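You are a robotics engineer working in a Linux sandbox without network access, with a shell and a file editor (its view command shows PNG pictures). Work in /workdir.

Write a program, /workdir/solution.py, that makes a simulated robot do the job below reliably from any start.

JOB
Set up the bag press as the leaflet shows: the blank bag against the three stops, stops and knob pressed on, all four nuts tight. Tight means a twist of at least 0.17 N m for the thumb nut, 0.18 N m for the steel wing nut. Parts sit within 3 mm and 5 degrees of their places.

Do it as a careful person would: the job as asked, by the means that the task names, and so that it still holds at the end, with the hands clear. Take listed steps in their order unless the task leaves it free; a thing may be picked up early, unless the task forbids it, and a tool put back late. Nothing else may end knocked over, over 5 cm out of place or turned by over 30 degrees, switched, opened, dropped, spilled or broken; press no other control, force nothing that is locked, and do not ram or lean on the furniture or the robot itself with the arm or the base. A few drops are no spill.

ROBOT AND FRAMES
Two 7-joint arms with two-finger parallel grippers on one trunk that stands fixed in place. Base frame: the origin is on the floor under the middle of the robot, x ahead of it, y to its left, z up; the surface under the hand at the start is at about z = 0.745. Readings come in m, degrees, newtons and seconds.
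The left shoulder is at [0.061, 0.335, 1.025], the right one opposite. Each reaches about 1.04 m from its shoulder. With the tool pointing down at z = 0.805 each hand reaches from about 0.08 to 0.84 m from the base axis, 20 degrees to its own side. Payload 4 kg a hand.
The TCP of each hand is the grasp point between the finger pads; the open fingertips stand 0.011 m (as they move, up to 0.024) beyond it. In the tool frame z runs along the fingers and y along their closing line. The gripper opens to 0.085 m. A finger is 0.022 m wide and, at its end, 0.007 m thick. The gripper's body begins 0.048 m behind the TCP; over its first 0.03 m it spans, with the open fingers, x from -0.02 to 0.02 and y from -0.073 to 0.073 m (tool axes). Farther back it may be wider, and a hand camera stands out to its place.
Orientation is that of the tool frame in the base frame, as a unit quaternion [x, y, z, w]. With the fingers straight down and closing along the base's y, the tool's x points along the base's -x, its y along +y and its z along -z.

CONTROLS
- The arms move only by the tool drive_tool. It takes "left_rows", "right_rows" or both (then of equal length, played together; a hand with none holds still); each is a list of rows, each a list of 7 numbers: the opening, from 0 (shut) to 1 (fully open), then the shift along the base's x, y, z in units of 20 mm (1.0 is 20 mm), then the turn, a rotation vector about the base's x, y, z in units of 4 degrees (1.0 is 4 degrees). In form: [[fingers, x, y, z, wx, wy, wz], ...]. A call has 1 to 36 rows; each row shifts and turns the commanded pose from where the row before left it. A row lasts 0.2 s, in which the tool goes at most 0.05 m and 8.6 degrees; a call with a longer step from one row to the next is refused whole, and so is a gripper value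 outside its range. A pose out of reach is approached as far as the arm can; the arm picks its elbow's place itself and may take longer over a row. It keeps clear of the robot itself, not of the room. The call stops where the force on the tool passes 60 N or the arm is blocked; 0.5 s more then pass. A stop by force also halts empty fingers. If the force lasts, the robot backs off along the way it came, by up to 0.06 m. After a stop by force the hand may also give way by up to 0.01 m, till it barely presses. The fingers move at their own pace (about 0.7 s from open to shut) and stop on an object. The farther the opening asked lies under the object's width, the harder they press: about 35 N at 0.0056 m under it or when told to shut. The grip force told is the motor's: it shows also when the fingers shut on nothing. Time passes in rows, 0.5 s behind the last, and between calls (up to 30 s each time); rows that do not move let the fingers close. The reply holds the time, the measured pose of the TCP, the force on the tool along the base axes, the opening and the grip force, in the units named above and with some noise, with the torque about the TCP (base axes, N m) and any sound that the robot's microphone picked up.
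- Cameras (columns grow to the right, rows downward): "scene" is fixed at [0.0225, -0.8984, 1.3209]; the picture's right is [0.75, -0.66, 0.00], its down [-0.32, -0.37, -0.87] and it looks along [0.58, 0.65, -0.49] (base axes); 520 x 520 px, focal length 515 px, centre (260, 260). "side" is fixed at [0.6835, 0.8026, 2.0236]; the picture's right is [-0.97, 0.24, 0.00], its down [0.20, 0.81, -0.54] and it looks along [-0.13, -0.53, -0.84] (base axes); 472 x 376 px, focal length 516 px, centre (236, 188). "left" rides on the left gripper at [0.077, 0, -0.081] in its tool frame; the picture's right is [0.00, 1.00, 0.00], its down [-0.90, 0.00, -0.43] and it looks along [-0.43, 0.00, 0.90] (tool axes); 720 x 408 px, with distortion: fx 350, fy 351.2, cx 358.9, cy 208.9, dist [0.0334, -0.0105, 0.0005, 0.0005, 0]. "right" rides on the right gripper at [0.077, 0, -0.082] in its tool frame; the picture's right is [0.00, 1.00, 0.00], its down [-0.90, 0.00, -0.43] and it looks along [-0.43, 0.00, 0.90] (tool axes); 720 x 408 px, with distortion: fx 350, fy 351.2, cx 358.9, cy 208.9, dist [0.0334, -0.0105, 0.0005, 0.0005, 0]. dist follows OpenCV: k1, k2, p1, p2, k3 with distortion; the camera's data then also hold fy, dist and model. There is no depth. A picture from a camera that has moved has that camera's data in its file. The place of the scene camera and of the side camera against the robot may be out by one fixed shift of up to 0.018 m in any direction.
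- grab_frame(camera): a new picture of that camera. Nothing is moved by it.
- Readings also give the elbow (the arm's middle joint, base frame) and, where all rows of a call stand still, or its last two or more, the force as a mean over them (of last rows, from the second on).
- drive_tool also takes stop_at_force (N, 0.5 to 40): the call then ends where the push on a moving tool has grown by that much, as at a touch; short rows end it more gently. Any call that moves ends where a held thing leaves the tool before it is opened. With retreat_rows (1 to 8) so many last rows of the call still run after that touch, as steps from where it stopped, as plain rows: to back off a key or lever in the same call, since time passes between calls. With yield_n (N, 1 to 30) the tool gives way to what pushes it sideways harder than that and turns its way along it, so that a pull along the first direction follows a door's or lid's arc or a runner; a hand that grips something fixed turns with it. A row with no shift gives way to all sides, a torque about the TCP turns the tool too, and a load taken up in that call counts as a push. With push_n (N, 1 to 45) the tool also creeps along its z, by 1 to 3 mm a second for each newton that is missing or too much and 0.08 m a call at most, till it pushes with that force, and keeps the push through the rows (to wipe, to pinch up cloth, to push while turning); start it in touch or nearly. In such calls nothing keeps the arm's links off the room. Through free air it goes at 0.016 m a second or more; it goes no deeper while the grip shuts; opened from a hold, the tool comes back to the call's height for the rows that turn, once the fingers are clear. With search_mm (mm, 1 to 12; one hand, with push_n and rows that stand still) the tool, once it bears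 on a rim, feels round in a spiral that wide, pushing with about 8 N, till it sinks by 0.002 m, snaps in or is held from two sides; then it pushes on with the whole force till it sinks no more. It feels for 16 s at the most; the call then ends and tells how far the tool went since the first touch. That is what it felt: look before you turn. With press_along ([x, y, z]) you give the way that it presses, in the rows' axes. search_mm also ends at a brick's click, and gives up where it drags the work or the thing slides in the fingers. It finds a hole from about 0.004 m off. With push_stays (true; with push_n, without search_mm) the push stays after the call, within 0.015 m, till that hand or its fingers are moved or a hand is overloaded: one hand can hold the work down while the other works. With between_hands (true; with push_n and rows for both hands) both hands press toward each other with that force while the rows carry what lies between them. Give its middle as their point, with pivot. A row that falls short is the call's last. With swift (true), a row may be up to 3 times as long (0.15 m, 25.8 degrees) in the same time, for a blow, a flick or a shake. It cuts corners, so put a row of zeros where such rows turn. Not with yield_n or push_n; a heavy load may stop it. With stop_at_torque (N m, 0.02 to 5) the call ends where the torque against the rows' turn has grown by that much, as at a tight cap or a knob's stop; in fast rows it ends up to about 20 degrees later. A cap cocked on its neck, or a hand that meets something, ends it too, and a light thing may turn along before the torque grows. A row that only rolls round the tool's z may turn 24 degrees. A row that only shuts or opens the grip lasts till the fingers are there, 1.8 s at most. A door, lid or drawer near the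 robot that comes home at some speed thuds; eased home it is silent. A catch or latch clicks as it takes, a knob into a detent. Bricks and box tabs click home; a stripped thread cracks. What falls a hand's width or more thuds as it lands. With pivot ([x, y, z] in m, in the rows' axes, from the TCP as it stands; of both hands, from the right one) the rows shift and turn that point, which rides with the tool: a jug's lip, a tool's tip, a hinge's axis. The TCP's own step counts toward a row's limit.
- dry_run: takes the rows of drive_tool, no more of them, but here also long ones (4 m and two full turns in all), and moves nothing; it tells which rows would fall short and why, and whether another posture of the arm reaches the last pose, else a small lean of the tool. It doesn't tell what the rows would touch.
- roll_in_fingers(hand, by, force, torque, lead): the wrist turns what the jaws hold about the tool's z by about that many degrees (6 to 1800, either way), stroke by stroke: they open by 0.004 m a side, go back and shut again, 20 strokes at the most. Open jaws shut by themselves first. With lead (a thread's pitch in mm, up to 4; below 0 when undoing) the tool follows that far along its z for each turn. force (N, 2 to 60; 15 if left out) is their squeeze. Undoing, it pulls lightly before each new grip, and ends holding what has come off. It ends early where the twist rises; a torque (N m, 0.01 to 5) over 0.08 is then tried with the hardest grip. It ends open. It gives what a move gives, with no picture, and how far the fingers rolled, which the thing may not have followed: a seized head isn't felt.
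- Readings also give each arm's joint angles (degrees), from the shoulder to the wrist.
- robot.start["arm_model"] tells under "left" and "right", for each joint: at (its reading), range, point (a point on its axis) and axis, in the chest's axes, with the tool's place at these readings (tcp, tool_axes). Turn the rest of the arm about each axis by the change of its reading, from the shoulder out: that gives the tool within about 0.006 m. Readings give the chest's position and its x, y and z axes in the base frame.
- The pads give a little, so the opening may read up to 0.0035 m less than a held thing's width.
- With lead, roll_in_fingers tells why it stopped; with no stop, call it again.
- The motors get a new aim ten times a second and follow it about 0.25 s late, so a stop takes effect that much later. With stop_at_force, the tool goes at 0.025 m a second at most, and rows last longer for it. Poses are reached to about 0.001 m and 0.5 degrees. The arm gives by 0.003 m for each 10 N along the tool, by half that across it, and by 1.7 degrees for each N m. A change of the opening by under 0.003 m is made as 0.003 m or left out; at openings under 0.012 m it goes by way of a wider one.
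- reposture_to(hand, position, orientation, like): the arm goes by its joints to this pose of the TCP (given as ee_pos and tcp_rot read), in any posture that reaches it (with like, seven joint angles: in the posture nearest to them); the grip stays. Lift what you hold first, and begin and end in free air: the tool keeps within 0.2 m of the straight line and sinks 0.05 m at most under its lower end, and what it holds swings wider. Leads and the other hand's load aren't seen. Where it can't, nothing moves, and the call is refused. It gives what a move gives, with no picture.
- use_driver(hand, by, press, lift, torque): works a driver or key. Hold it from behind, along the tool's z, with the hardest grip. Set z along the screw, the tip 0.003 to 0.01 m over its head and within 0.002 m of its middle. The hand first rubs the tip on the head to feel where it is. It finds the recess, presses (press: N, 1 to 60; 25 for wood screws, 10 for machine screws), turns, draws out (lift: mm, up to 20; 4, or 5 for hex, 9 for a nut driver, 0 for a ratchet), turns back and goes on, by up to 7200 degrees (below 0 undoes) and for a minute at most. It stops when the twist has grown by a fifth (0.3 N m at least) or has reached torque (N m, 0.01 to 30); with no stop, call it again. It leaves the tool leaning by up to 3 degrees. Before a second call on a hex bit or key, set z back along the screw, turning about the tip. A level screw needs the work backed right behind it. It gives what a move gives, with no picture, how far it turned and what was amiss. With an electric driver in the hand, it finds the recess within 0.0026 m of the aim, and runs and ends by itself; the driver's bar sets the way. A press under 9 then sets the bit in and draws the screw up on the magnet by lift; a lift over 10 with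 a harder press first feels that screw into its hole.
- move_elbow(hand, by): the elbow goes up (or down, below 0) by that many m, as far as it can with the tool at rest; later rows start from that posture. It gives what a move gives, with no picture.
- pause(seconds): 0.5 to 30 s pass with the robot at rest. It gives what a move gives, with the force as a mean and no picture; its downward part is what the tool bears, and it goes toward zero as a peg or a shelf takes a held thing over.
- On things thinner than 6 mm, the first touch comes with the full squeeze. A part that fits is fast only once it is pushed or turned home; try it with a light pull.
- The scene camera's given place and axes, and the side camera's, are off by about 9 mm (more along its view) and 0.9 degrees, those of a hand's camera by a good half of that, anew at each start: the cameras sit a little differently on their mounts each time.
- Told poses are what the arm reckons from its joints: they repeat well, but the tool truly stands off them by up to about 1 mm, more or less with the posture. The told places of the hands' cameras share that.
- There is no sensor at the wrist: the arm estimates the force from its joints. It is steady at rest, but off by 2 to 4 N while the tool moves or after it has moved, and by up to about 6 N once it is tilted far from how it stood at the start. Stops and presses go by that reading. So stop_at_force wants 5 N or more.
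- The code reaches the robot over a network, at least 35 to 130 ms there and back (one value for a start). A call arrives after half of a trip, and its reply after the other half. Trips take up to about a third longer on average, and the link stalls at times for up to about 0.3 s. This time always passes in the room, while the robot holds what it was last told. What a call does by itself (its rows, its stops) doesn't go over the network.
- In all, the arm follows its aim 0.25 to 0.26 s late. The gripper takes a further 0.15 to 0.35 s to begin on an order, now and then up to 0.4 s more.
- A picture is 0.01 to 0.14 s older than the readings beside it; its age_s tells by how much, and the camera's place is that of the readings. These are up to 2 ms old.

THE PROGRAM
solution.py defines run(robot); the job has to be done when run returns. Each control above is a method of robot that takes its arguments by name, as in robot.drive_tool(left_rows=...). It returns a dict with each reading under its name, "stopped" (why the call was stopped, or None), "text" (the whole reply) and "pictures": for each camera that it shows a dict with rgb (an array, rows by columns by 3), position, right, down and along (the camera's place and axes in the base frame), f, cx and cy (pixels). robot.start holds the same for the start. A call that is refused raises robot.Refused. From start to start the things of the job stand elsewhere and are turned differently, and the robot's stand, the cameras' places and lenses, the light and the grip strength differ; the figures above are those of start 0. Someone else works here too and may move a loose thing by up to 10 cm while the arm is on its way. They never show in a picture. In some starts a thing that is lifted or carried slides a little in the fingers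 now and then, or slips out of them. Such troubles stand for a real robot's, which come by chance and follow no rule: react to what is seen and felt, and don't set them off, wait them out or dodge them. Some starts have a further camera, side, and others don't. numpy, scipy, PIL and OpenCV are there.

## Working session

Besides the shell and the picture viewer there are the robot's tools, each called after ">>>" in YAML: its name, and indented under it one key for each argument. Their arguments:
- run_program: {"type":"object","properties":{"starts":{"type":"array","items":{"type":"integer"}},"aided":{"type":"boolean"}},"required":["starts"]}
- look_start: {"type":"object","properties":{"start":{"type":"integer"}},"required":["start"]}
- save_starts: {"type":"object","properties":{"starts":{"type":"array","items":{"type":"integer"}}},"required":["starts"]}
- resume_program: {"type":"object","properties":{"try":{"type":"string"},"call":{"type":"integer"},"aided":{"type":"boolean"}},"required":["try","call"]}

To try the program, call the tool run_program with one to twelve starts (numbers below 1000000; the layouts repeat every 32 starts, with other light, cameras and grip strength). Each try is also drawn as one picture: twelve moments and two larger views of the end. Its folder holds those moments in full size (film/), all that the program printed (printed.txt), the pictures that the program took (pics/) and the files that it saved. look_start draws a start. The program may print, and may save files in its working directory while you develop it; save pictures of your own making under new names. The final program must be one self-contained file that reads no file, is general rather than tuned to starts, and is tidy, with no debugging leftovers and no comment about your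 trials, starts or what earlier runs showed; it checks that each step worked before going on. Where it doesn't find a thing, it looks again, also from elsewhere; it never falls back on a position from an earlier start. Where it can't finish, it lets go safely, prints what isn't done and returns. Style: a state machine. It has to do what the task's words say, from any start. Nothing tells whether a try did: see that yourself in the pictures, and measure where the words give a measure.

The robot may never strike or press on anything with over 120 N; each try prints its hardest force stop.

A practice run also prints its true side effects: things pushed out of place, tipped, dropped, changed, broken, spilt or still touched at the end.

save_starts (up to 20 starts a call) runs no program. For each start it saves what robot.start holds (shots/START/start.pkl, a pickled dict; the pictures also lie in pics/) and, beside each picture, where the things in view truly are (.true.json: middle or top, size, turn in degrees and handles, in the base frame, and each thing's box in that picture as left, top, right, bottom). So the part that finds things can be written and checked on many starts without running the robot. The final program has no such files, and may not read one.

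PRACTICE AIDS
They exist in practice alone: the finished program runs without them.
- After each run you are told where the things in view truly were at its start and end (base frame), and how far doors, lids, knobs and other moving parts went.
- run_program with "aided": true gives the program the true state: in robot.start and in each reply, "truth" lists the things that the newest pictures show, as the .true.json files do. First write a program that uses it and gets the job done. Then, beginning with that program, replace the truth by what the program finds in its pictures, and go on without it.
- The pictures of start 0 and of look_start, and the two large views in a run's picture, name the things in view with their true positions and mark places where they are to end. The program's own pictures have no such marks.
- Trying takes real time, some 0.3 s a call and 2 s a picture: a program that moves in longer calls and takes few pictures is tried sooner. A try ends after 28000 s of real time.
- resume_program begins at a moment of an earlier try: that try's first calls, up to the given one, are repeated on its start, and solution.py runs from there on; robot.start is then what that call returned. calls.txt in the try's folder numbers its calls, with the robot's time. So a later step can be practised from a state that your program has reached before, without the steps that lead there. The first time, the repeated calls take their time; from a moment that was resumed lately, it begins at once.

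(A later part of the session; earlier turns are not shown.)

>>> run_program:
  starts: [321,322,325,326,327,328,329]

```text
start 321: the program ran to its end; ended at 1765 s after 895 calls; force stops 0; side effects: none; picture: runs/042_start321/film.png
truly, at the start (base frame, m): screen rest middle [0.581, -0.224, 0.765], turned 52.0 degrees; screen rest middle [0.516, -0.297, 0.765], turned -156.0 degrees; hinge block middle [0.593, -0.342, 0.764], turned 168.0 degrees; hinge block middle [0.689, -0.479, 0.764], turned -59.0 degrees; hinge bar middle [0.638, 0.282, 0.776], turned -90.0 degrees; hinge keeper middle [0.363, -0.392, 0.758], turned 164.0 degrees; hinge keeper middle [0.604, -0.463, 0.758], turned -15.0 degrees; flat paper bag middle [0.704, 0.29, 0.815], turned -90.0 degrees; small printing screen middle [0.497, 0.367, 0.768], turned -80.0 degrees; clamp jaw middle [0.529, -0.382, 0.759], turned -90.0 degrees; clamp jaw middle [0.529, -0.444, 0.759], turned -90.0 degrees; small squeegee middle [0.697, -0.34, 0.789], turned -90.0 degrees; register stop middle [0.41, -0.28, 0.763], turned -33.0 degrees; register stop middle [0.4, -0.322, 0.763], turned 0.0 degrees; register stop middle [0.433, -0.339, 0.763], turned 166.0 degrees; thumb nut middle [0.511, -0.221, 0.762], turned -115.0 degrees
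truly, at the end (base frame, m): screen rest middle [0.451, 0.054, 0.783], turned -90.0 degrees; screen rest middle [0.451, -0.112, 0.783], turned -90.0 degrees; hinge block middle [0.665, 0.089, 0.782], turned -91.0 degrees; hinge block middle [0.666, -0.147, 0.782], turned -90.0 degrees; hinge bar middle [0.64, -0.029, 0.794], turned -90.0 degrees; hinge keeper middle [0.666, -0.147, 0.797], turned -90.0 degrees; hinge keeper middle [0.665, 0.089, 0.797], turned -90.0 degrees; flat paper bag middle [0.545, -0.049, 0.773], turned -90.0 degrees; small printing screen middle [0.546, -0.029, 0.789], turned -90.0 degrees; clamp jaw middle [0.643, 0.027, 0.795], turned -90.0 degrees; clamp jaw middle [0.644, -0.083, 0.795], turned -90.0 degrees; small squeegee middle [0.409, -0.029, 0.807], turned 89.0 degrees; register stop middle [0.548, 0.105, 0.781], turned -113.0 degrees; register stop middle [0.478, 0.092, 0.781], turned 52.0 degrees; register stop middle [0.478, -0.152, 0.781], turned 78.0 degrees; thumb nut middle [0.669, 0.088, 0.81], turned -27.0 degrees
hinge bar: the plate is not where it was seen
The bag press is set up.
left 0 t 1765 real 2288 calls 895

start 322: the program ran to its end; ended at 25 s after 12 calls; force stops 0; side effects: none; picture: runs/042_start322/film.png
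truly, at the start (base frame, m): screen rest middle [0.568, -0.281, 0.765], turned -35.0 degrees; screen rest middle [0.425, -0.579, 0.761], turned -24.0 degrees; hinge block middle [0.652, -0.365, 0.764], turned -107.0 degrees; hinge block middle [0.794, -0.375, 0.764], turned 22.0 degrees; hinge bar middle [0.688, 0.232, 0.776], turned -90.0 degrees; hinge keeper middle [0.644, -0.536, 0.758], turned 36.0 degrees; hinge keeper middle [0.646, -0.415, 0.758], turned -80.0 degrees; flat paper bag middle [0.754, 0.24, 0.815], turned -90.0 degrees; small printing screen middle [0.521, 0.247, 0.768], turned -125.0 degrees; clamp jaw middle [0.579, -0.432, 0.759], turned -90.0 degrees; clamp jaw middle [0.579, -0.494, 0.759], turned -90.0 degrees; small squeegee middle [0.728, -0.457, 0.787], turned -87.0 degrees; register stop middle [0.478, -0.316, 0.763], turned -87.0 degrees; register stop middle [0.42, -0.351, 0.763], turned 31.0 degrees; register stop middle [0.484, -0.402, 0.763], turned -149.0 degrees; thumb nut middle [0.517, -0.295, 0.762], turned -90.0 degrees
truly, at the end (base frame, m): screen rest middle [0.568, -0.281, 0.765], turned -35.0 degrees; screen rest middle [0.425, -0.579, 0.761], turned -24.0 degrees; hinge block middle [0.652, -0.365, 0.764], turned -107.0 degrees; hinge block middle [0.794, -0.375, 0.764], turned 22.0 degrees; hinge bar middle [0.688, 0.232, 0.776], turned -90.0 degrees; hinge keeper middle [0.644, -0.536, 0.758], turned 36.0 degrees; hinge keeper middle [0.646, -0.415, 0.758], turned -80.0 degrees; flat paper bag middle [0.754, 0.24, 0.815], turned -90.0 degrees; small printing screen middle [0.521, 0.247, 0.768], turned -125.0 degrees; clamp jaw middle [0.579, -0.432, 0.759], turned -90.0 degrees; clamp jaw middle [0.579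, -0.494, 0.759], turned -90.0 degrees; small squeegee middle [0.728, -0.457, 0.787], turned -87.0 degrees; register stop middle [0.478, -0.316, 0.763], turned -87.0 degrees; register stop middle [0.42, -0.351, 0.763], turned 31.0 degrees; register stop middle [0.484, -0.402, 0.763], turned -149.0 degrees; thumb nut middle [0.517, -0.295, 0.762], turned -90.0 degrees
Not done: stop, stop, stop, rest, rest, hinge block, hinge block, hinge bar, keeper, keeper, thumb nut, thumb nut, bag, screen, jaw, jaw, wing nut, wing nut, knob, squeegee
left 20 t 25 real 21 calls 12

start 325: the program ran to its end; ended at 1731 s after 898 calls; force stops 0; side effects: none; picture: runs/042_start325/film.png
truly, at the start (base frame, m): screen rest middle [0.67, -0.286, 0.765], turned 33.0 degrees; screen rest middle [0.756, -0.418, 0.765], turned 72.0 degrees; hinge block middle [0.584, -0.549, 0.764], turned 161.0 degrees; hinge block middle [0.61, -0.357, 0.764], turned -90.0 degrees; hinge bar middle [0.638, 0.232, 0.776], turned -90.0 degrees; hinge keeper middle [0.68, -0.537, 0.758], turned 43.0 degrees; hinge keeper middle [0.47, -0.49, 0.758], turned 1.0 degrees; flat paper bag middle [0.704, 0.24, 0.815], turned -90.0 degrees; small printing screen middle [0.447, 0.316, 0.768], turned 90.0 degrees; clamp jaw middle [0.529, -0.432, 0.759], turned -90.0 degrees; clamp jaw middle [0.529, -0.494, 0.759], turned -90.0 degrees; small squeegee middle [0.697, -0.39, 0.789], turned -90.0 degrees; register stop middle [0.379, -0.291, 0.763], turned -22.0 degrees; register stop middle [0.379, -0.376, 0.763], turned -124.0 degrees; register stop middle [0.395, -0.415, 0.763], turned 171.0 degrees; thumb nut middle [0.443, -0.31, 0.762], turned -43.0 degrees
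truly, at the end (base frame, m): screen rest middle [0.451, 0.004, 0.783], turned -90.0 degrees; screen rest middle [0.45, -0.163, 0.783], turned -90.0 degrees; hinge block middle [0.665, -0.198, 0.782], turned -90.0 degrees; hinge block middle [0.665, 0.038, 0.782], turned -90.0 degrees; hinge bar middle [0.639, -0.08, 0.794], turned -90.0 degrees; hinge keeper middle [0.665, 0.038, 0.797], turned -89.0 degrees; hinge keeper middle [0.665, -0.198, 0.797], turned -90.0 degrees; flat paper bag middle [0.544, -0.099, 0.773], turned -90.0 degrees; small printing screen middle [0.546, -0.08, 0.789], turned -90.0 degrees; clamp jaw middle [0.643, -0.024, 0.795], turned -91.0 degrees; clamp jaw middle [0.643, -0.134, 0.795], turned -91.0 degrees; small squeegee middle [0.408, -0.078, 0.807], turned 90.0 degrees; register stop middle [0.547, 0.056, 0.781], turned 82.0 degrees; register stop middle [0.478, 0.043, 0.781], turned -6.0 degrees; register stop middle [0.477, -0.201, 0.781], turned -86.0 degrees; thumb nut middle [0.668, 0.038, 0.81], turned 28.0 degrees
The bag press is set up.
left 0 t 1731 real 2427 calls 898

start 326: the program ran to its end; ended at 2310 s after 1158 calls; force stops 0; side effects: none; picture: runs/042_start326/film.png
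truly, at the start (base frame, m): screen rest middle [0.528, -0.338, 0.765], turned 169.0 degrees; screen rest middle [0.351, -0.281, 0.762], turned -2.0 degrees; hinge block middle [0.527, -0.264, 0.764], turned -167.0 degrees; hinge block middle [0.775, -0.339, 0.764], turned 76.0 degrees; hinge bar middle [0.638, 0.282, 0.776], turned -90.0 degrees; hinge keeper middle [0.757, -0.399, 0.758], turned -44.0 degrees; hinge keeper middle [0.518, -0.491, 0.758], turned 108.0 degrees; flat paper bag middle [0.704, 0.29, 0.815], turned -90.0 degrees; small printing screen middle [0.477, 0.346, 0.768], turned -10.0 degrees; clamp jaw middle [0.529, -0.382, 0.759], turned -90.0 degrees; clamp jaw middle [0.529, -0.444, 0.759], turned -90.0 degrees; small squeegee middle [0.626, -0.322, 0.787], turned -4.0 degrees; register stop middle [0.367, -0.218, 0.763], turned 163.0 degrees; register stop middle [0.43, -0.265, 0.763], turned 22.0 degrees; register stop middle [0.427, -0.351, 0.763], turned 135.0 degrees; thumb nut middle [0.467, -0.245, 0.762], turned -90.0 degrees
truly, at the end (base frame, m): screen rest middle [0.451, 0.054, 0.783], turned -90.0 degrees; screen rest middle [0.451, -0.113, 0.783], turned -90.0 degrees; hinge block middle [0.666, 0.087, 0.782], turned -88.0 degrees; hinge block middle [0.665, -0.149, 0.782], turned -89.0 degrees; hinge bar middle [0.64, -0.031, 0.794], turned -90.0 degrees; hinge keeper middle [0.666, 0.088, 0.797], turned -91.0 degrees; hinge keeper middle [0.665, -0.149, 0.797], turned -91.0 degrees; flat paper bag middle [0.545, -0.049, 0.773], turned -90.0 degrees; small printing screen middle [0.547, -0.031, 0.789], turned -90.0 degrees; clamp jaw middle [0.644, 0.023, 0.795], turned -91.0 degrees; clamp jaw middle [0.644, -0.087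, 0.795], turned -90.0 degrees; small squeegee middle [0.409, -0.029, 0.807], turned 90.0 degrees; register stop middle [0.478, -0.152, 0.781], turned -40.0 degrees; register stop middle [0.548, 0.105, 0.781], turned 43.0 degrees; register stop middle [0.479, 0.092, 0.781], turned -162.0 degrees; thumb nut middle [0.669, 0.088, 0.81], turned -22.0 degrees
stop: it slipped out of the fingers
stop: it is not where it was seen
hinge bar: it does not sit at its place
The bag press is set up.
left 0 t 2310 real 2839 calls 1158

start 327: the program ran to its end; ended at 1769 s after 938 calls; force stops 0; side effects: none; picture: runs/042_start327/film.png
truly, at the start (base frame, m): screen rest middle [0.632, -0.196, 0.765], turned 56.0 degrees; screen rest middle [0.519, -0.473, 0.761], turned -15.0 degrees; hinge block middle [0.77, -0.299, 0.764], turned 112.0 degrees; hinge block middle [0.633, -0.456, 0.763], turned -178.0 degrees; hinge bar middle [0.638, 0.332, 0.776], turned -90.0 degrees; hinge keeper middle [0.351, -0.385, 0.755], turned -3.0 degrees; hinge keeper middle [0.524, -0.266, 0.758], turned 172.0 degrees; flat paper bag middle [0.704, 0.34, 0.815], turned -90.0 degrees; small printing screen middle [0.466, 0.352, 0.768], turned -98.0 degrees; clamp jaw middle [0.529, -0.332, 0.759], turned -90.0 degrees; clamp jaw middle [0.529, -0.394, 0.759], turned -90.0 degrees; small squeegee middle [0.697, -0.29, 0.789], turned -90.0 degrees; register stop middle [0.377, -0.196, 0.763], turned 54.0 degrees; register stop middle [0.409, -0.278, 0.763], turned 41.0 degrees; register stop middle [0.37, -0.316, 0.763], turned 135.0 degrees; thumb nut middle [0.427, -0.212, 0.762], turned 109.0 degrees
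truly, at the end (base frame, m): screen rest middle [0.45, -0.062, 0.783], turned -90.0 degrees; screen rest middle [0.451, 0.104, 0.783], turned -90.0 degrees; hinge block middle [0.665, 0.139, 0.782], turned -93.0 degrees; hinge block middle [0.665, -0.098, 0.782], turned -89.0 degrees; hinge bar middle [0.639, 0.021, 0.794], turned -90.0 degrees; hinge keeper middle [0.665, -0.098, 0.797], turned -90.0 degrees; hinge keeper middle [0.665, 0.139, 0.797], turned -90.0 degrees; flat paper bag middle [0.544, 0.002, 0.773], turned -90.0 degrees; small printing screen middle [0.545, 0.021, 0.789], turned -90.0 degrees; clamp jaw middle [0.643, 0.076, 0.795], turned -91.0 degrees; clamp jaw middle [0.642, -0.034, 0.795], turned -91.0 degrees; small squeegee middle [0.408, 0.021, 0.807], turned -90.0 degrees; register stop middle [0.547, 0.155, 0.781], turned -31.0 degrees; register stop middle [0.478, 0.142, 0.781], turned -43.0 degrees; register stop middle [0.478, -0.102, 0.781], turned -144.0 degrees; thumb nut middle [0.668, 0.138, 0.81], turned 158.0 degrees
rest: the plate is not where it was seen
hinge bar: it does not sit at its place
The bag press is set up.
left 0 t 1769 real 2160 calls 938

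start 328: the program ran to its end; ended at 2015 s after 1021 calls; force stops 0; side effects: none; picture: runs/042_start328/film.png
truly, at the start (base frame, m): screen rest middle [0.481, -0.332, 0.765], turned -150.0 degrees; screen rest middle [0.427, -0.495, 0.765], turned 146.0 degrees; hinge block middle [0.534, -0.225, 0.764], turned -6.0 degrees; hinge block middle [0.689, -0.343, 0.764], turned 176.0 degrees; hinge bar middle [0.588, 0.282, 0.776], turned -90.0 degrees; hinge keeper middle [0.682, -0.416, 0.758], turned 180.0 degrees; hinge keeper middle [0.743, -0.325, 0.758], turned 23.0 degrees; flat paper bag middle [0.654, 0.29, 0.815], turned -90.0 degrees; small printing screen middle [0.398, 0.335, 0.768], turned 0.0 degrees; clamp jaw middle [0.479, -0.382, 0.759], turned -90.0 degrees; clamp jaw middle [0.479, -0.444, 0.759], turned -90.0 degrees; small squeegee middle [0.647, -0.34, 0.789], turned -90.0 degrees; register stop middle [0.36, -0.245, 0.763], turned -90.0 degrees; register stop middle [0.33, -0.307, 0.763], turned 105.0 degrees; register stop middle [0.36, -0.369, 0.763], turned -90.0 degrees; thumb nut middle [0.416, -0.229, 0.762], turned -28.0 degrees
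truly, at the end (base frame, m): screen rest middle [0.401, 0.053, 0.783], turned -90.0 degrees; screen rest middle [0.401, -0.112, 0.783], turned -90.0 degrees; hinge block middle [0.615, 0.089, 0.782], turned -91.0 degrees; hinge block middle [0.615, -0.148, 0.782], turned -87.0 degrees; hinge bar middle [0.589, -0.032, 0.794], turned -90.0 degrees; hinge keeper middle [0.615, -0.148, 0.797], turned -87.0 degrees; hinge keeper middle [0.615, 0.089, 0.797], turned -90.0 degrees; flat paper bag middle [0.494, -0.048, 0.773], turned -90.0 degrees; small printing screen middle [0.496, -0.031, 0.789], turned -90.0 degrees; clamp jaw middle [0.593, 0.024, 0.795], turned -90.0 degrees; clamp jaw middle [0.593, -0.086, 0.795], turned -90.0 degrees; small squeegee middle [0.358, -0.029, 0.807], turned 90.0 degrees; register stop middle [0.497, 0.106, 0.781], turned -1.0 degrees; register stop middle [0.428, -0.151, 0.781], turned -46.0 degrees; register stop middle [0.428, 0.093, 0.781], turned 11.0 degrees; thumb nut middle [0.618, 0.089, 0.81], turned -153.0 degrees
stop: it slipped out of the fingers
hinge bar: it slipped out of the fingers
screen: it slipped out of the fingers
The bag press is set up.
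left 0 t 2015 real 2637 calls 1021

start 329: the program ran to its end; ended at 1853 s after 958 calls; force stops 0; side effects: none; picture: runs/042_start329/film.png
truly, at the start (base frame, m): screen rest middle [0.674, -0.23, 0.765], turned -115.0 degrees; screen rest middle [0.591, -0.479, 0.765], turned 164.0 degrees; hinge block middle [0.61, -0.245, 0.764], turned -90.0 degrees; hinge block middle [0.587, -0.316, 0.764], turned 160.0 degrees; hinge bar middle [0.638, 0.282, 0.776], turned -90.0 degrees; hinge keeper middle [0.761, -0.377, 0.758], turned -2.0 degrees; hinge keeper middle [0.505, -0.5, 0.758], turned -167.0 degrees; flat paper bag middle [0.704, 0.29, 0.815], turned -90.0 degrees; small printing screen middle [0.495, 0.282, 0.768], turned -90.0 degrees; clamp jaw middle [0.529, -0.382, 0.759], turned -90.0 degrees; clamp jaw middle [0.529, -0.444, 0.759], turned -90.0 degrees; small squeegee middle [0.662, -0.404, 0.787], turned -93.0 degrees; register stop middle [0.41, -0.245, 0.763], turned -90.0 degrees; register stop middle [0.366, -0.284, 0.763], turned 157.0 degrees; register stop middle [0.381, -0.37, 0.763], turned 82.0 degrees; thumb nut middle [0.467, -0.245, 0.762], turned -90.0 degrees
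truly, at the end (base frame, m): screen rest middle [0.451, 0.053, 0.783], turned -90.0 degrees; screen rest middle [0.451, -0.113, 0.783], turned -90.0 degrees; hinge block middle [0.665, 0.089, 0.782], turned -90.0 degrees; hinge block middle [0.666, -0.148, 0.782], turned -90.0 degrees; hinge bar middle [0.639, -0.03, 0.794], turned -90.0 degrees; hinge keeper middle [0.665, 0.088, 0.797], turned -90.0 degrees; hinge keeper middle [0.665, -0.148, 0.797], turned -90.0 degrees; flat paper bag middle [0.545, -0.049, 0.773], turned -90.0 degrees; small printing screen middle [0.546, -0.029, 0.789], turned -90.0 degrees; clamp jaw middle [0.643, 0.025, 0.795], turned -90.0 degrees; clamp jaw middle [0.643, -0.085, 0.795], turned -90.0 degrees; small squeegee middle [0.409, -0.028, 0.807], turned 90.0 degrees; register stop middle [0.547, 0.105, 0.781], turned 11.0 degrees; register stop middle [0.478, 0.092, 0.781], turned -139.0 degrees; register stop middle [0.478, -0.152, 0.781], turned 74.0 degrees; thumb nut middle [0.668, 0.088, 0.81], turned 16.0 degrees
hinge block: it slipped out of the fingers
wing nut: the fingers did not shut on it
wing nut: it slipped out of the fingers
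The bag press is set up.
left 0 t 1853 real 2268 calls 958
```

```bash
cd /workdir && cat runs/042_start322/log.txt; ls runs/042_start322 runs/042_start322/pics; cat runs/042_start322/calls.txt | cut -c1-200; cat rv.py
```

```text
find_plate stop #0 t0 v1 
   reposture_to None
   reposture_to None
   MISS [-0.4 26.5 -27.8] [0 0 0] [0.2 1.8 0.1] 
   MISS [-0.5 -26.1 -27.1] [0.115 -0.229 0.115] [-2.2 -1.8 0.7] 
give_up stop #12 t25 v1 
runs/042_start322:
calls.txt
film
film.png
log.txt
pics
printed.txt
solution.py

runs/042_start322/pics:
000_left.json
000_left.png
000_right.json
000_right.png
000_scene.json
000_scene.png
000_side.json
000_side.png
003_left.json
003_left.png
006_right.json
006_right.png
008_left.json
008_left.png
010_right.json
010_right.png
013_left.json
013_left.png
015_right.json
015_right.png
1 7.9 s reposture_to
2 8.3 s grab_frame
3 15.9 s reposture_to
4 16.2 s grab_frame
5 18.2 s drive_tool
6 18.6 s grab_frame
7 19.6 s drive_tool
8 19.9 s grab_frame
9 23.0 s drive_tool
10 23.4 s grab_frame
11 25.0 s drive_tool
12 25.4 s grab_frame
"""reload a dev run: job at a checkpoint, views at calls"""
import sys,os,glob,json,pickle,re
import lib; from lib import *
from dev import montage
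_KINDS={k.name:k for k in list(vars(lib).values()) if isinstance(k,Kind)}
_CLS={c.__name__:c for c in (Pose,Thing,World,Arm,Step,Transfer)}
def _unpack(o,memo):
    if isinstance(o,tuple) and o and isinstance(o[0],str) and o[0]=='@kind': return _KINDS[o[1]]
    if isinstance(o,dict) and '@cls' in o:
        if id(o) not in memo:
            x=memo[id(o)]=object.__new__(_CLS[o['@cls']]); vars(x).update({k:_unpack(v,memo) for k,v in o.items() if k!='@cls'})
            if isinstance(x,Thing): x.shape=x.kind.shape
        return memo[id(o)]
    if isinstance(o,(list,tuple)): return type(o)(_unpack(v,memo) for v in o)
    return o
def R(run): return run if '/' in run else '/workdir/runs/'+run
def job(run,call):
    name,d=pickle.load(open(f'{R(run)}/ck_{call:04d}.pkl','rb')); memo={}
    j=object.__new__(Job); vars(j).update({k:_unpack(v,memo) for k,v in d.items()}); j.name=name
    for a in j.arms: a.easy_spot=0.75*a.shoulder+0.45*X
    vars(j).setdefault('obstacle',None)
    for t in memo.values():
        if isinstance(t,Thing) and 'base' not in vars(t): t.base=j.world.plate if t.seated or t.kind is PINS else None
    return j
def cks(run): return [int(f[-8:-4]) for f in sorted(glob.glob(R(run)+'/ck_*.pkl'))]
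import functools
@functools.cache
def _map(run):
    calls=[int(l.split()[0]) for l in open(R(run)+'/calls.txt') if 'grab_frame' in l]
    fs=sorted(glob.glob(R(run)+'/pics/*.png'),key=lambda f:int(os.path.basename(f).split('_')[0]))
    fs=[f for f in fs if not os.path.basename(f).startswith('000_')]
    return dict(zip(calls[len(calls)-len(fs):],fs))
def pics(run,lo=0,hi=10**6):
    return [(n,f[:-4].split('_')[-1]) for n,f in _map(run).items() if lo<n<=hi and f[:-4].split('_')[-1] in('left','right')]
def picture(run,n,cam):
    f=_map(run)[n][:-4]; p=json.load(open(f+'.json')); p['rgb']=cv2.imread(f+'.png')[:,:,::-1].copy(); return p
def view(j,run,n,cam,opening=None):
    a=[a for a in j.arms if a.side==cam][0]; return a.view(picture(run,n,cam),opening)
def states(run):
    out=[]
    for l in open(R(run)+'/log.txt'):
        m=re.match(r'(\w+) (.*?) ?#(\d+) t(\d+) v(\d+)',l)
        if m: out.append((m[1],m[2],int(m[3])))
    return out
def draw(view,pairs,s=400,pad=12,gain=1.0,dots=True):
    uv=view.project(pairs[0][1](pairs[0][0].corners)); lo=np.maximum(uv.min(0)-pad,0).astype(int); hi=np.minimum(uv.max(0)+pad,view.size).astype(int)
    if (hi<=lo+2).any(): return np.zeros((10,10,3),np.uint8)
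    if s>20: s=s/max(hi-lo)
    im=cv2.resize(cv2.convertScaleAbs(view.rgb[lo[1]:hi[1],lo[0]:hi[0],::-1],alpha=gain),None,fx=s,fy=s,interpolation=cv2.INTER_CUBIC)
    for (sh,po),c in zip(pairs*dots,[(255,0,255),(0,255,255),(0,0,255)]*9):
        for p in shown_edges(view,sh,po)[2]: cv2.circle(im,tuple(np.round(((p-lo+0.5)*s-0.5)*8).astype(int)),8,c,-1,cv2.LINE_AA,3)
    return im
def save(ims,cols,scale=1): montage(ims,cols,'/workdir/tmp/a.png',scale)
np.set_printoptions(precision=2,suppress=True,linewidth=200)
def tune(build,th,insts,passes=3,fixed=(),rng=(1.2,0.6,0.3)):
    """insts: (views,pose,slack,axes)"""
    th=dict(th)
    for it in range(passes):
        sh=build(**th)
        insts=[(V,fit(V,sh,p,sl,(6,4,3,2,2) if it==0 else (3,2,2),ax),sl,ax) for V,p,sl,ax in insts]
        for k in th:
            if k in fixed: continue
            ds=np.linspace(-1,1,7)*rng[min(it,len(rng)-1)]; sc=[]
            for d in ds:
                s=build(**{**th,k:th[k]+d}); sc.append(sum(edge_score(V,s,p) for V,p,_,_ in insts))
            th[k]=round(th[k]+ds[np.argmax(sc)],2)
        print({k:float(v) for k,v in th.items()},round(max(sc)/len(insts),3))
    return build(**th),insts
def instances(runs,kindname,which=('carry','inspect','check')):
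    out=[]
    for run in runs:
        S=states(run); C=cks(run)
        for i,(st,kind,n) in enumerate(S[:-1]):
            if kind!=kindname or st not in which or n>3000: continue
            if st=='carry':
                j=job(run,n); v=view(j,run,*pics(run,n)[0]); out.append(([v],v.hand@j.thing.in_hand,(1.5,.3,1.5,.3,1,.3),v.hand.R))
            elif st=='check':
                j=job(run,n); V=[view(j,run,*p,0.085) for p in pics(run,n,S[i+1][2])]
                if V: out.append((j.world.dress(V,j.thing),j.thing.pose,(3,3,2,.5,.5,3),np.eye(3)))
            elif S[i+1][0]=='plan':
                c=[x for x in S[i:i+4] if x[0]=='carry']
                if c:
                    j=job(run,c[0][2]); V=[view(j,run,*p,0.085) for p in pics(run,n,S[i+1][2])]
                    out.append((j.world.dress(V,j.thing),j.thing.pose,(3,3,2,.5,.5,3),np.eye(3)))
    return out
```

```bash
cd /workdir && cat src/f_world.py
```

```text
# ---------------------------------------------------------------- what is known of the bench

RESTING, FREE = (6, 6, 0.8, 0.7, 0.7, 15), (6, 6, 5, 15, 15, 15)
DOUBTFUL, LIKELY, SURE = 0.6, 0.76, 0.85
BENCH, BAG_CORNER = (-570, 570, -215, 380), (-480, -180, 20, 290)
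BENCH_FRONT = -0.306
STANDING = Pose((0, 0, 0.061), turn(X, 93))


def best(things):
    return max(things, key=lambda thing: thing.rating, default=None)


def nearest_resting(kind, pose):
    """The resting that is most like this pose, and the thing's own direction that points up in it."""
    ways = [(resting, same.R.T @ resting.R[2]) for resting in kind.restings for same in kind.same]
    return min(ways, key=lambda way: angle_between(way[1], pose.R[2]))


class World:
    """The things found so far, each where it was last seen."""

    def __init__(self):
        self.things, self.hunches = [], []
        self.plate = self.mat = None

    def all(self, *kinds):
        return [thing for thing in self.things if thing.kind in kinds]

    def one(self, kind):
        return self.plate if kind is PLATE else self.all(kind)[0]

    def loose(self, *kinds):
        return [thing for thing in self.all(*kinds) if not thing.base]

    def others(self, *things):
        return [thing for thing in self.things if thing not in things]

    def forget(self, *things):
        self.things = self.others(*things)

    def without(self, *things):
        world = copy.copy(self)
        world.forget(*things)
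        return world

    def riders(self, base):
        """The base with all that is fitted to it."""
        return [base] + [rider for thing in self.things if thing.base is base for rider in self.riders(thing)]

    def shift(self, base, motion):
        for thing in self.riders(base):
            thing.pose = motion @ thing.pose

    def missing(self, kind):
        return len(self.all(kind)) < kind.count

    def open_hunches(self):
        """The unclear patches that could be a part that is still missing."""
        return [hunch for hunch in self.hunches if any(map(self.missing, hunch[1]))]

    def area(self, x0, x1, y0, y1, z, cell):
        """A chart of this part of the bench, given in mm in the plate's frame."""
        corners = self.plate.pose(box(x0, x1, y0, y1, 0, 0) * MM)
        return Chart(corners.min(0), corners.max(0), z, cell)

    def ground(self, points, *but):
        """The height of the bench, the mat, the plate or the screen under the points."""
        level = np.full(len(points), BENCH_LEVEL)
        for surface in (self.mat, self.plate):
            inside = (np.abs(surface.pose.inv(points)[:, :2]) < surface.shape.corners[:, :2].max(0)).all(1)
            level[inside] = surface.pose.p[2]
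        for screen in self.all(SCREEN):
            if screen not in but and screen.pose.tilt < 5:
                beyond_mesh = (np.abs(screen.pose.inv(points)[:, :2]) - (0.08, 0.075)).max(1)
                level = np.where(beyond_mesh < 0.02, screen.pose.p[2] + 0.02 * (beyond_mesh > 0), level)
        return level

    def levels(self, place, reach):
        """The heights on which a thing near this place may lie."""
        return sorted(set(self.ground(place + lathe([(0, 0), (reach, 0)], sides=8))))

    def dress(self, views, *but, flat=False):
        """The views, knowing of all things but these; with `flat`, the lying bag and screen count as ground."""
        surfaces = [(thing, 0) for thing in (self.mat, self.plate) if thing]
        surfaces += [(thing, height * MM) for kind, height in ((BAG, 1), (SCREEN, 0.5), (SCREEN, 20))
                     for thing in self.all(kind) if flat and thing.pose.tilt < 5]
        return [view.among(self.others(*but) + [self.plate] * flat, surfaces) for view in views]

    def overlap(self, thing, *but):
        """The share of the thing that would lie inside other things."""
        points = thing.pose(thing.shape.points)
        inside = points[:, 2] < self.ground(points, thing, *but) - 4 * MM
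        for other in self.others(thing, *but):
            if np.linalg.norm(other.place - thing.place) < other.shape.radius + thing.shape.radius:
                inside |= other.shape.contains(other.pose.inv(points), -0.5 * MM)
        return inside.mean()

    def clearance(self, boxes, pose, *but, enough=0.02):
        """How far these boxes stay from the ground and from all things but these."""
        corners, back = pose(box_corners(boxes)), pose.inv
        gap = min(enough, (corners[:, 2] - self.ground(corners, *self.all(SCREEN))).min())
        things = [self.plate] + self.others(*but)
        roughly = box_gaps(back([thing.place for thing in things]), boxes) - [thing.shape.radius for thing in things]
        for thing in itertools.compress(things, roughly < gap):
            gap = min(gap, box_gaps((back @ thing.pose)(thing.shape.points), boxes).min(),
                      thing.shape.gaps(thing.pose.inv(corners)).min())
        return gap

    def has_room(self, thing, pose):
        """Whether the thing could stand here, on one level and clear of all else."""
        return (np.ptp(self.ground(pose(thing.shape.corners), thing)) < MM
                and self.clearance(thing.shape.boxes, pose.raised(0.02), thing) > 6 * MM
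                and self.overlap(Thing(thing.kind, pose), thing) == 0)

    def nearest_obstacle(self, thing):
        """The loose part that crowds this one most, or None."""
        def room(other):
            points = other.pose(other.shape.points)
            apart = np.linalg.norm(points[:, :2] - thing.place[:2], axis=1) - (points[:, 2] - thing.place[2])
            return apart.min() + 0.03 * other.troubles

        return min((other for other in self.loose(SQUEEGEE, BAR, *SMALL_KINDS) if other is not thing and room(other) < 0.08),
                   key=room, default=None)

    def free_spots(self, thing, wishes, highest=PLATE_LEVEL):
        """For each wished place, a level spot near it with room for the thing."""
        chart = self.area(*BENCH, 0, 5 * MM)
        level = self.ground(chart.grid.reshape(-1, 3), *self.all(SCREEN)).reshape(chart.shape).astype(np.float32)
        free = ((cv2.dilate(level, None) == cv2.erode(level, None)) & (level > MAT_LEVEL - MM) & (level < highest + MM)).astype(np.uint8)
        for other in self.others(thing):
            for piece in other.shape.pieces:
                cells = (other.pose(piece)[:, :2] - chart.low) / chart.cell
                cv2.fillConvexPoly(free, cv2.convexHull(np.round(cells[:, ::-1]).astype(np.int32)), 0)
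        room = cv2.distanceTransform(free, cv2.DIST_L2, 3) * chart.cell - min(thing.shape.radius, 0.05)
        costs = [np.linalg.norm(chart.grid[..., :2] - wish[:2], axis=2) / 0.1 + 3 * ramp(room, 0.06, 0.01) + 9 * (room < 0.01)
                 for wish in wishes]
        cells = {np.unravel_index(cost.argmin(), chart.shape) for cost in costs}
        return [np.r_[chart.grid[cell][:2], level[cell]] for cell in sorted(cells)]

    # ------------------------------------------------------------ small parts

    def likeliest(self, sightings):
        """The sightings in order: first the one that is best borne out, explains most, and lies as things do."""
        most = max(thing.evidence for thing in sightings) + 1

        def likelihood(thing):
            resting, up = nearest_resting(thing.kind, thing.pose)
            on_a_step = len(self.levels(thing.place, thing.shape.radius)) > 1
            propped = ramp(angle_between(up, thing.pose.R[2]), 2, 6) * (0.03 if on_a_step else 0.1)
            return (thing.rating + 0.3 * np.log((thing.evidence + 1) / most) + 0.08 * (resting is thing.kind.restings[0])
                    - propped - self.overlap(thing))

        return sorted(sightings, key=likelihood, reverse=True)

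    def settle(self, thing, eye):
        """Slides the thing along the line of sight till it touches the ground; pictures tell its distance least well."""
        up = nearest_resting(thing.kind, thing.pose)[1]
        if angle_between(up, thing.pose.R[2]) < 4 and thing.kind in SMALL_KINDS:
            thing.pose = thing.pose.turned(Rotation.align_vectors([Z], [thing.pose.R @ up])[0].as_matrix(), thing.place)
        points = thing.pose(thing.shape.points)
        gaps = [(points[:, 2] - self.ground(points + shift, thing)).min() for shift in lathe([(0, 0), (2 * MM, 0)], sides=4)]
        gap, sight = min(gaps, key=abs), unit(eye - thing.place)
        if abs(gap) < 5 * MM:
            thing.pose = thing.pose.shifted(-gap * sight / sight[2])

    def identify(self, views, kinds, place, thorough=False, hints=()):
        """The small part of one of these kinds that best explains what shows at this place."""
        views = nearest_views(views, place, 3)
        kinds = [kind for kind in kinds if self.missing(kind) or self.loose(kind)]
        if not views:
            return None
        levels = self.levels(place, 0.015)

        def guesses(ways, count):
            ranked = {kind: silhouette_guesses(views, kind, place, ways(kind)) for kind in kinds}
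            most = max(found[0][0] for found in ranked.values())
            return [(kind, pose) for kind in kinds for cover, pose in ranked[kind][:count] if cover >= min(0.6 * most, most)]

        found = [sighting(views, kind, fit(views[:2], kind.shape, pose, RESTING, (5, 3, 2)))
                 for kind, pose in guesses(lambda kind: [way.raised(z) for way in kind.restings for z in levels], 14)]
        found += [sighting(views, thing.kind, fit(views, thing.shape, thing.pose, RESTING)) for thing in hints]
        found = self.likeliest(found)[:4]
        if len(views) > 1 and found[0].rating > 0.4:
            found += [sighting(views, thing.kind, fit(views, thing.shape, thing.pose, FREE, (5, 4, 3, 2, 2))) for thing in found]
            if thorough and best(found).rating < 1:
                found += [sighting(views, kind, fit(views, kind.shape, pose, FREE, (8, 6, 4, 3, 2, 2)))
                          for kind, pose in guesses(lambda kind: [way.raised(levels[0]) for way in kind.leanings], 40)]
        return self.likeliest(found)[0]

    def patches(self, views, tones, levels):
        """Patches of these colours on things of about these heights: (tone, place), the clearest first."""
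        found = [patch for level in levels for patch in colour_patches(views, self.area(*BENCH, level + 8 * MM, 1.5 * MM), tones)
                 if level == levels[np.abs(np.subtract(levels, self.ground(patch[2][None]))).argmin()]]
        return [(tone, np.r_[place[:2], self.ground(place[None])[0] + 8 * MM]) for _, tone, place in sorted(found, key=lambda patch: -patch[0])]

    def spot_small_parts(self, views, kinds, anywhere=False):
        """Adds the missing parts of these kinds that the views clearly show; unclear patches become hunches."""
        levels, patience = ((MAT_LEVEL, PLATE_LEVEL, PLATE_LEVEL + 0.022), 30) if anywhere else ((MAT_LEVEL,), 12)
        tried = [hunch[1:] for hunch in self.hunches]
        for tone, place in self.patches(self.dress(views, flat=anywhere), sorted({kind.tone for kind in kinds}), levels):
            alike = lookalikes(tone)
            taken = any(np.linalg.norm((thing.place - place)[:2]) < thing.shape.radius for thing in self.all(*SMALL_KINDS))
            again = any(alike == kinds_tried and np.linalg.norm((place - there)[:2]) < 0.012 for kinds_tried, there in tried)
            printed = not anywhere and any((np.abs(screen.pose.inv(place)[:2]) < 0.1).all() for screen in self.all(SCREEN))
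            if taken or again or printed or not patience or not any(self.missing(kind) for kind in alike if kind in kinds):
                continue
            tried.append((alike, place))
            thing = self.identify(self.dress(views, flat=anywhere), alike, place)
            if not (thing and self.admit(thing, SURE)):
                self.hunches.append((thing.rating - 0.05 * len(self.hunches) if thing else 0.0, alike, place))
                patience -= 1

    def admit(self, thing, least):
        """Adds a sighting that is good enough; if there are then too many of its kind, the worst one goes."""
        if thing.rating < least or self.overlap(thing) > 0.2 or self.mat.pose.inv(thing.place)[1] < BENCH_FRONT:
            return False
        self.things.append(thing)
        self.forget(*sorted(self.all(thing.kind), key=lambda other: (bool(other.base), other.rating))[:-thing.kind.count])
        return True

    # ------------------------------------------------------------ large things

    def sight(self, views, kind, pose, slack):
        """A sighting of a large thing near this pose."""
        near = clearest_views(self.dress(views), kind.shape, pose, 4 if kind.shape.radius < 0.2 else len(views))
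        return sighting(near, kind, fit(near, kind.shape, pose, slack, (12, 8) * (slack is FREE) + (8, 5, 3, 2, 2)))

    def sight_large(self, views, kind, restings, area, yaws, count=5):
        """Sightings of a large thing that rests in one of these ways within the area."""
        found = []
        for resting in restings:
            points = resting(kind.shape.points)
            lengths = np.array([np.sum(np.abs(points[:, 2] - z) < 2 * MM) for z in points[:, 2]])
            height = points[lengths > 0.5 * lengths.max(), 2].max()
            middle = resting.inv(points[np.abs(points[:, 2] - height) < 2 * MM].mean(0))
            for pose in outline_candidates(self.dress(views), kind.shape, resting, height, area, yaws, count):
                for flip in (0, 180) if np.ptp(yaws) > 150 and kind is not SCREEN else (0,):
                    found.append(self.sight(views, kind, pose.turned(turn(Z, flip), pose(middle)), (8, 8, 0.3, 0.7, 0.7, 3)))
        return found

    def pin_score(self, views, screen, pose):
        """How well the views show the screen's pin where this pose puts it."""
        pin = Shape(SCREEN_PINS, step=0.7)
        views = clearest_views(self.dress(views, screen), pin, pose, 4)
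        return edge_score(views, pin, fit(views, pin, pose, (1, 1, 0.3, 0.01, 0.01, 0.01), (3, 2)))

    def spot_large(self, views, kind, area=BENCH, all_ways=False, hints=()):
        """Adds this large loose thing if the views show it within the area."""
        restings = kind.restings if kind is SQUEEGEE or all_ways and kind is not SCREEN else kind.restings[:1]
        yaws = range(0, 180, 2 if kind.shape.radius > 0.1 else 4)
        chart = self.area(*area, MAT_LEVEL, 2.5 * MM)
        if kind is BAG:
            yaw = round(self.plate.pose.yaw)
            found = self.sight_large(views, BAG, [STANDING], chart, range(yaw - 30, yaw + 31, 2))
            found += [self.sight(views, BAG, best(found).pose @ placed(x * MM), RESTING) for x in (-24, -12, 12, 24)]
        else:
            found = self.sight_large([view.among([self.plate]) for view in views], kind, restings, chart, yaws)
        for rise in (-0.009, 0, 0.01, 0.02) * all_ways:
            found += self.sight_large(views, kind, restings, self.area(-250, 250, -150, 150, PLATE_LEVEL + rise, 2.5 * MM), yaws, 2)
        hints = [*hints, *(thing.pose for thing in sorted(found, key=lambda thing: -thing.rating)[:8 * all_ways])]
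        found += [self.sight(views, kind, pose, slack) for pose in hints for slack in (RESTING, FREE)]
        thing = best(thing for thing in found if self.overlap(thing) < 0.15)
        if not thing or thing.rating < DOUBTFUL + 0.1 * (kind is BAR):
            return None
        if kind is SCREEN:
            thing.pose = max((thing.pose @ way for way in TWO_WAYS), key=lambda pose: self.pin_score(views, thing, pose))
        if kind is BAG and thing.pose.tilt > 60:
            self.things.append(Thing(BAG_STAND, placed(*thing.pose((0, -0.05, 0))[:2], MAT_LEVEL, thing.pose.yaw)))
        self.things.append(thing)
        return thing

    def spot_again(self, views, thing):
        """Looks for the thing at its last place, and then all round; tells whether it shows, else it is forgotten."""
        self.forget(thing, *self.all(BAG_STAND) * (thing.kind is BAG and thing.pose.tilt > 60))
        if thing.kind in SMALL_KINDS:
            least = np.clip(thing.rating - 0.08, DOUBTFUL, LIKELY) if thing.rating else SURE
            seen = self.spot_at(views, lookalikes(thing.kind.tone), thing.place, least, [thing])
            if not seen:
                known, self.hunches = list(self.things), []
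                self.spot_small_parts(views, [thing.kind], True)
                seen = next(iter(self.others(*known)), None)
        else:
            x, y, _ = self.plate.pose.inv(thing.place) / MM
            area = BAG_CORNER if thing.kind is BAG else (x - 120, x + 120, y - 120, y + 120)
            seen = self.spot_large(views, thing.kind, area, thing.troubles > 0, [thing.pose])
        if seen and seen.kind is thing.kind:
            thing.pose, thing.rating = seen.pose, seen.rating
            self.things = self.others(seen) + [thing]
        return thing in self.things

    def spot_at(self, views, kinds, place, least, hints=()):
        """Adds the small part that close views show at this place, if they show it so well, and returns it."""
        thing = self.identify(self.dress(views, flat=True), kinds, place, True, hints)
        if thing:
            self.settle(thing, np.mean([view.pose.p for view in views], 0))
        return thing if thing and self.admit(thing, least) else None

    def spot_plate(self, views):
        """Finds the plate roughly; till the mat and the leaflet are found, all the room behind it counts as taken."""
        middle = colour_peak(views, "green", Chart((0.1, -0.6), (1.1, 0.6), PLATE_LEVEL, 6 * MM), 0.29)
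        plate = best(self.sight_large(views, PLATE, [placed(z=PLATE_THICKNESS)],
                                      Chart(middle - 0.05, middle + 0.05, MAT_LEVEL, 3 * MM), range(-120, -59, 2)))
        if plate and plate.rating > DOUBTFUL:
            self.plate = Thing(PLATE, placed(*plate.pose.p[:2], PLATE_LEVEL, plate.pose.yaw))
            self.mat = Thing(MAT, self.plate.pose.raised(-PLATE_THICKNESS))
            self.things = [Thing(EASEL, self.mat.pose @ placed(x, 0.17)) for x in (-0.05, 0.05)]

    def plate_near(self, views, pose):
        """A sighting of the plate within a few centimetres of this pose."""
        near = clearest_views(views, PLATE_SHAPE, pose, 6)
        pose = fit(near, PLATE_SHAPE, pose, (15, 15, 0.05, 0.005, 0.005, 2), (14, 8, 5, 3))
        pose = slid_onto_edges(near, [PLATE_SHAPE, PINS_SHAPE], pose, 0.027)
        pose = fit(views, WHOLE_PLATE_SHAPE, pose, (2, 2, 0.05, 0.005, 0.005, 0.5), (3, 2, 2))
        return sighting(near, PLATE, placed(*pose.p[:2], PLATE_LEVEL, pose.yaw))

    def track_plate(self, views):
        """Finds where the plate has been shifted to; what is fitted to it has gone along."""
        yaw, middle = round(self.plate.pose.yaw), self.plate.pose.p[:2]
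        found = [self.plate_near(self.dress(views, *self.all(PINS)), self.plate.pose)]
        if found[0].rating < SURE:
            views = self.dress(views, *self.riders(self.plate))
            chart = Chart(middle - 0.12, middle + 0.12, MAT_LEVEL, 3 * MM)
            found += [self.plate_near(views, pose) for pose in
                      outline_candidates(views, PLATE_SHAPE, placed(z=PLATE_THICKNESS), PLATE_THICKNESS, chart, range(yaw - 20, yaw + 21, 2), 3)]
        seen = best(found)
        log("plate", (seen.pose.p - self.plate.pose.p) / MM, seen.pose.yaw - self.plate.pose.yaw, [it.rating for it in found])  #DEV
        if seen.rating > DOUBTFUL:
            self.shift(self.plate, seen.pose @ self.plate.pose.inv)

    def track_stops(self, views):
        """Puts the plate where the three stops on it show."""
        views = self.dress(views, *self.all(STOP, PINS, BAG))
        pose = slid_onto_edges(views, [THREE_STOPS_SHAPE], self.plate.pose, 0.01)
        pose = fit(views, THREE_STOPS_SHAPE, pose, (3, 3, 0.3, 0.01, 0.01, 1), (5, 3, 2, 2))
        self.shift(self.plate, placed(*pose.p[:2], PLATE_LEVEL, pose.yaw) @ self.plate.pose.inv)

    def spot_fixtures(self, views):
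        """Finds the plate exactly, the mat under it and the leaflet's easel behind it."""
        self.things = []
        self.plate.pose = self.plate_near(views, self.plate.pose).pose
        yaw = round(self.plate.pose.yaw)
        mat = best(self.sight_large(views, MAT, [placed(z=MAT_THICKNESS)],
                                    self.area(-200, 200, -150, 200, BENCH_LEVEL, 3 * MM), range(yaw - 6, yaw + 7), 3))
        self.mat.pose = placed(*mat.pose.p[:2], MAT_LEVEL, mat.pose.yaw)
        feet = outline_candidates(views, LEAFLET_SHAPE, Pose(), 3 * MM, self.area(-250, 250, 165, 330, MAT_LEVEL, 2.5 * MM),
                                  np.arange(yaw - 8, yaw + 8, 0.5), 3)
        near = clearest_views(views, LEAFLET_SHAPE, feet[0], 8)
        leaflet = best(sighting(near, LEAFLET, fit(near, LEAFLET_SHAPE, foot @ placed(x * MM), (10, 5, 0.3, 0.1, 0.1, 1), (12, 6, 3)))
                       for foot in feet for x in range(-60, 61, 12))
        self.things = [Thing(PINS, self.plate.pose), Thing(EASEL, leaflet.pose)]
        self.things[0].base = self.plate
        return min(mat.rating, leaflet.rating) > DOUBTFUL

    def spot_loose_things(self, views, kinds, all_ways=False):
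        """Adds what is missing of these kinds, the large ones first."""
        for kind in kinds:
            if kind not in SMALL_KINDS and self.missing(kind):
                self.spot_large(views, kind, BAG_CORNER if kind is BAG else BENCH, all_ways)
        if any(self.missing(kind) for kind in kinds if kind in SMALL_KINDS):
            self.spot_small_parts(views, [kind for kind in kinds if kind in SMALL_KINDS], all_ways)
```

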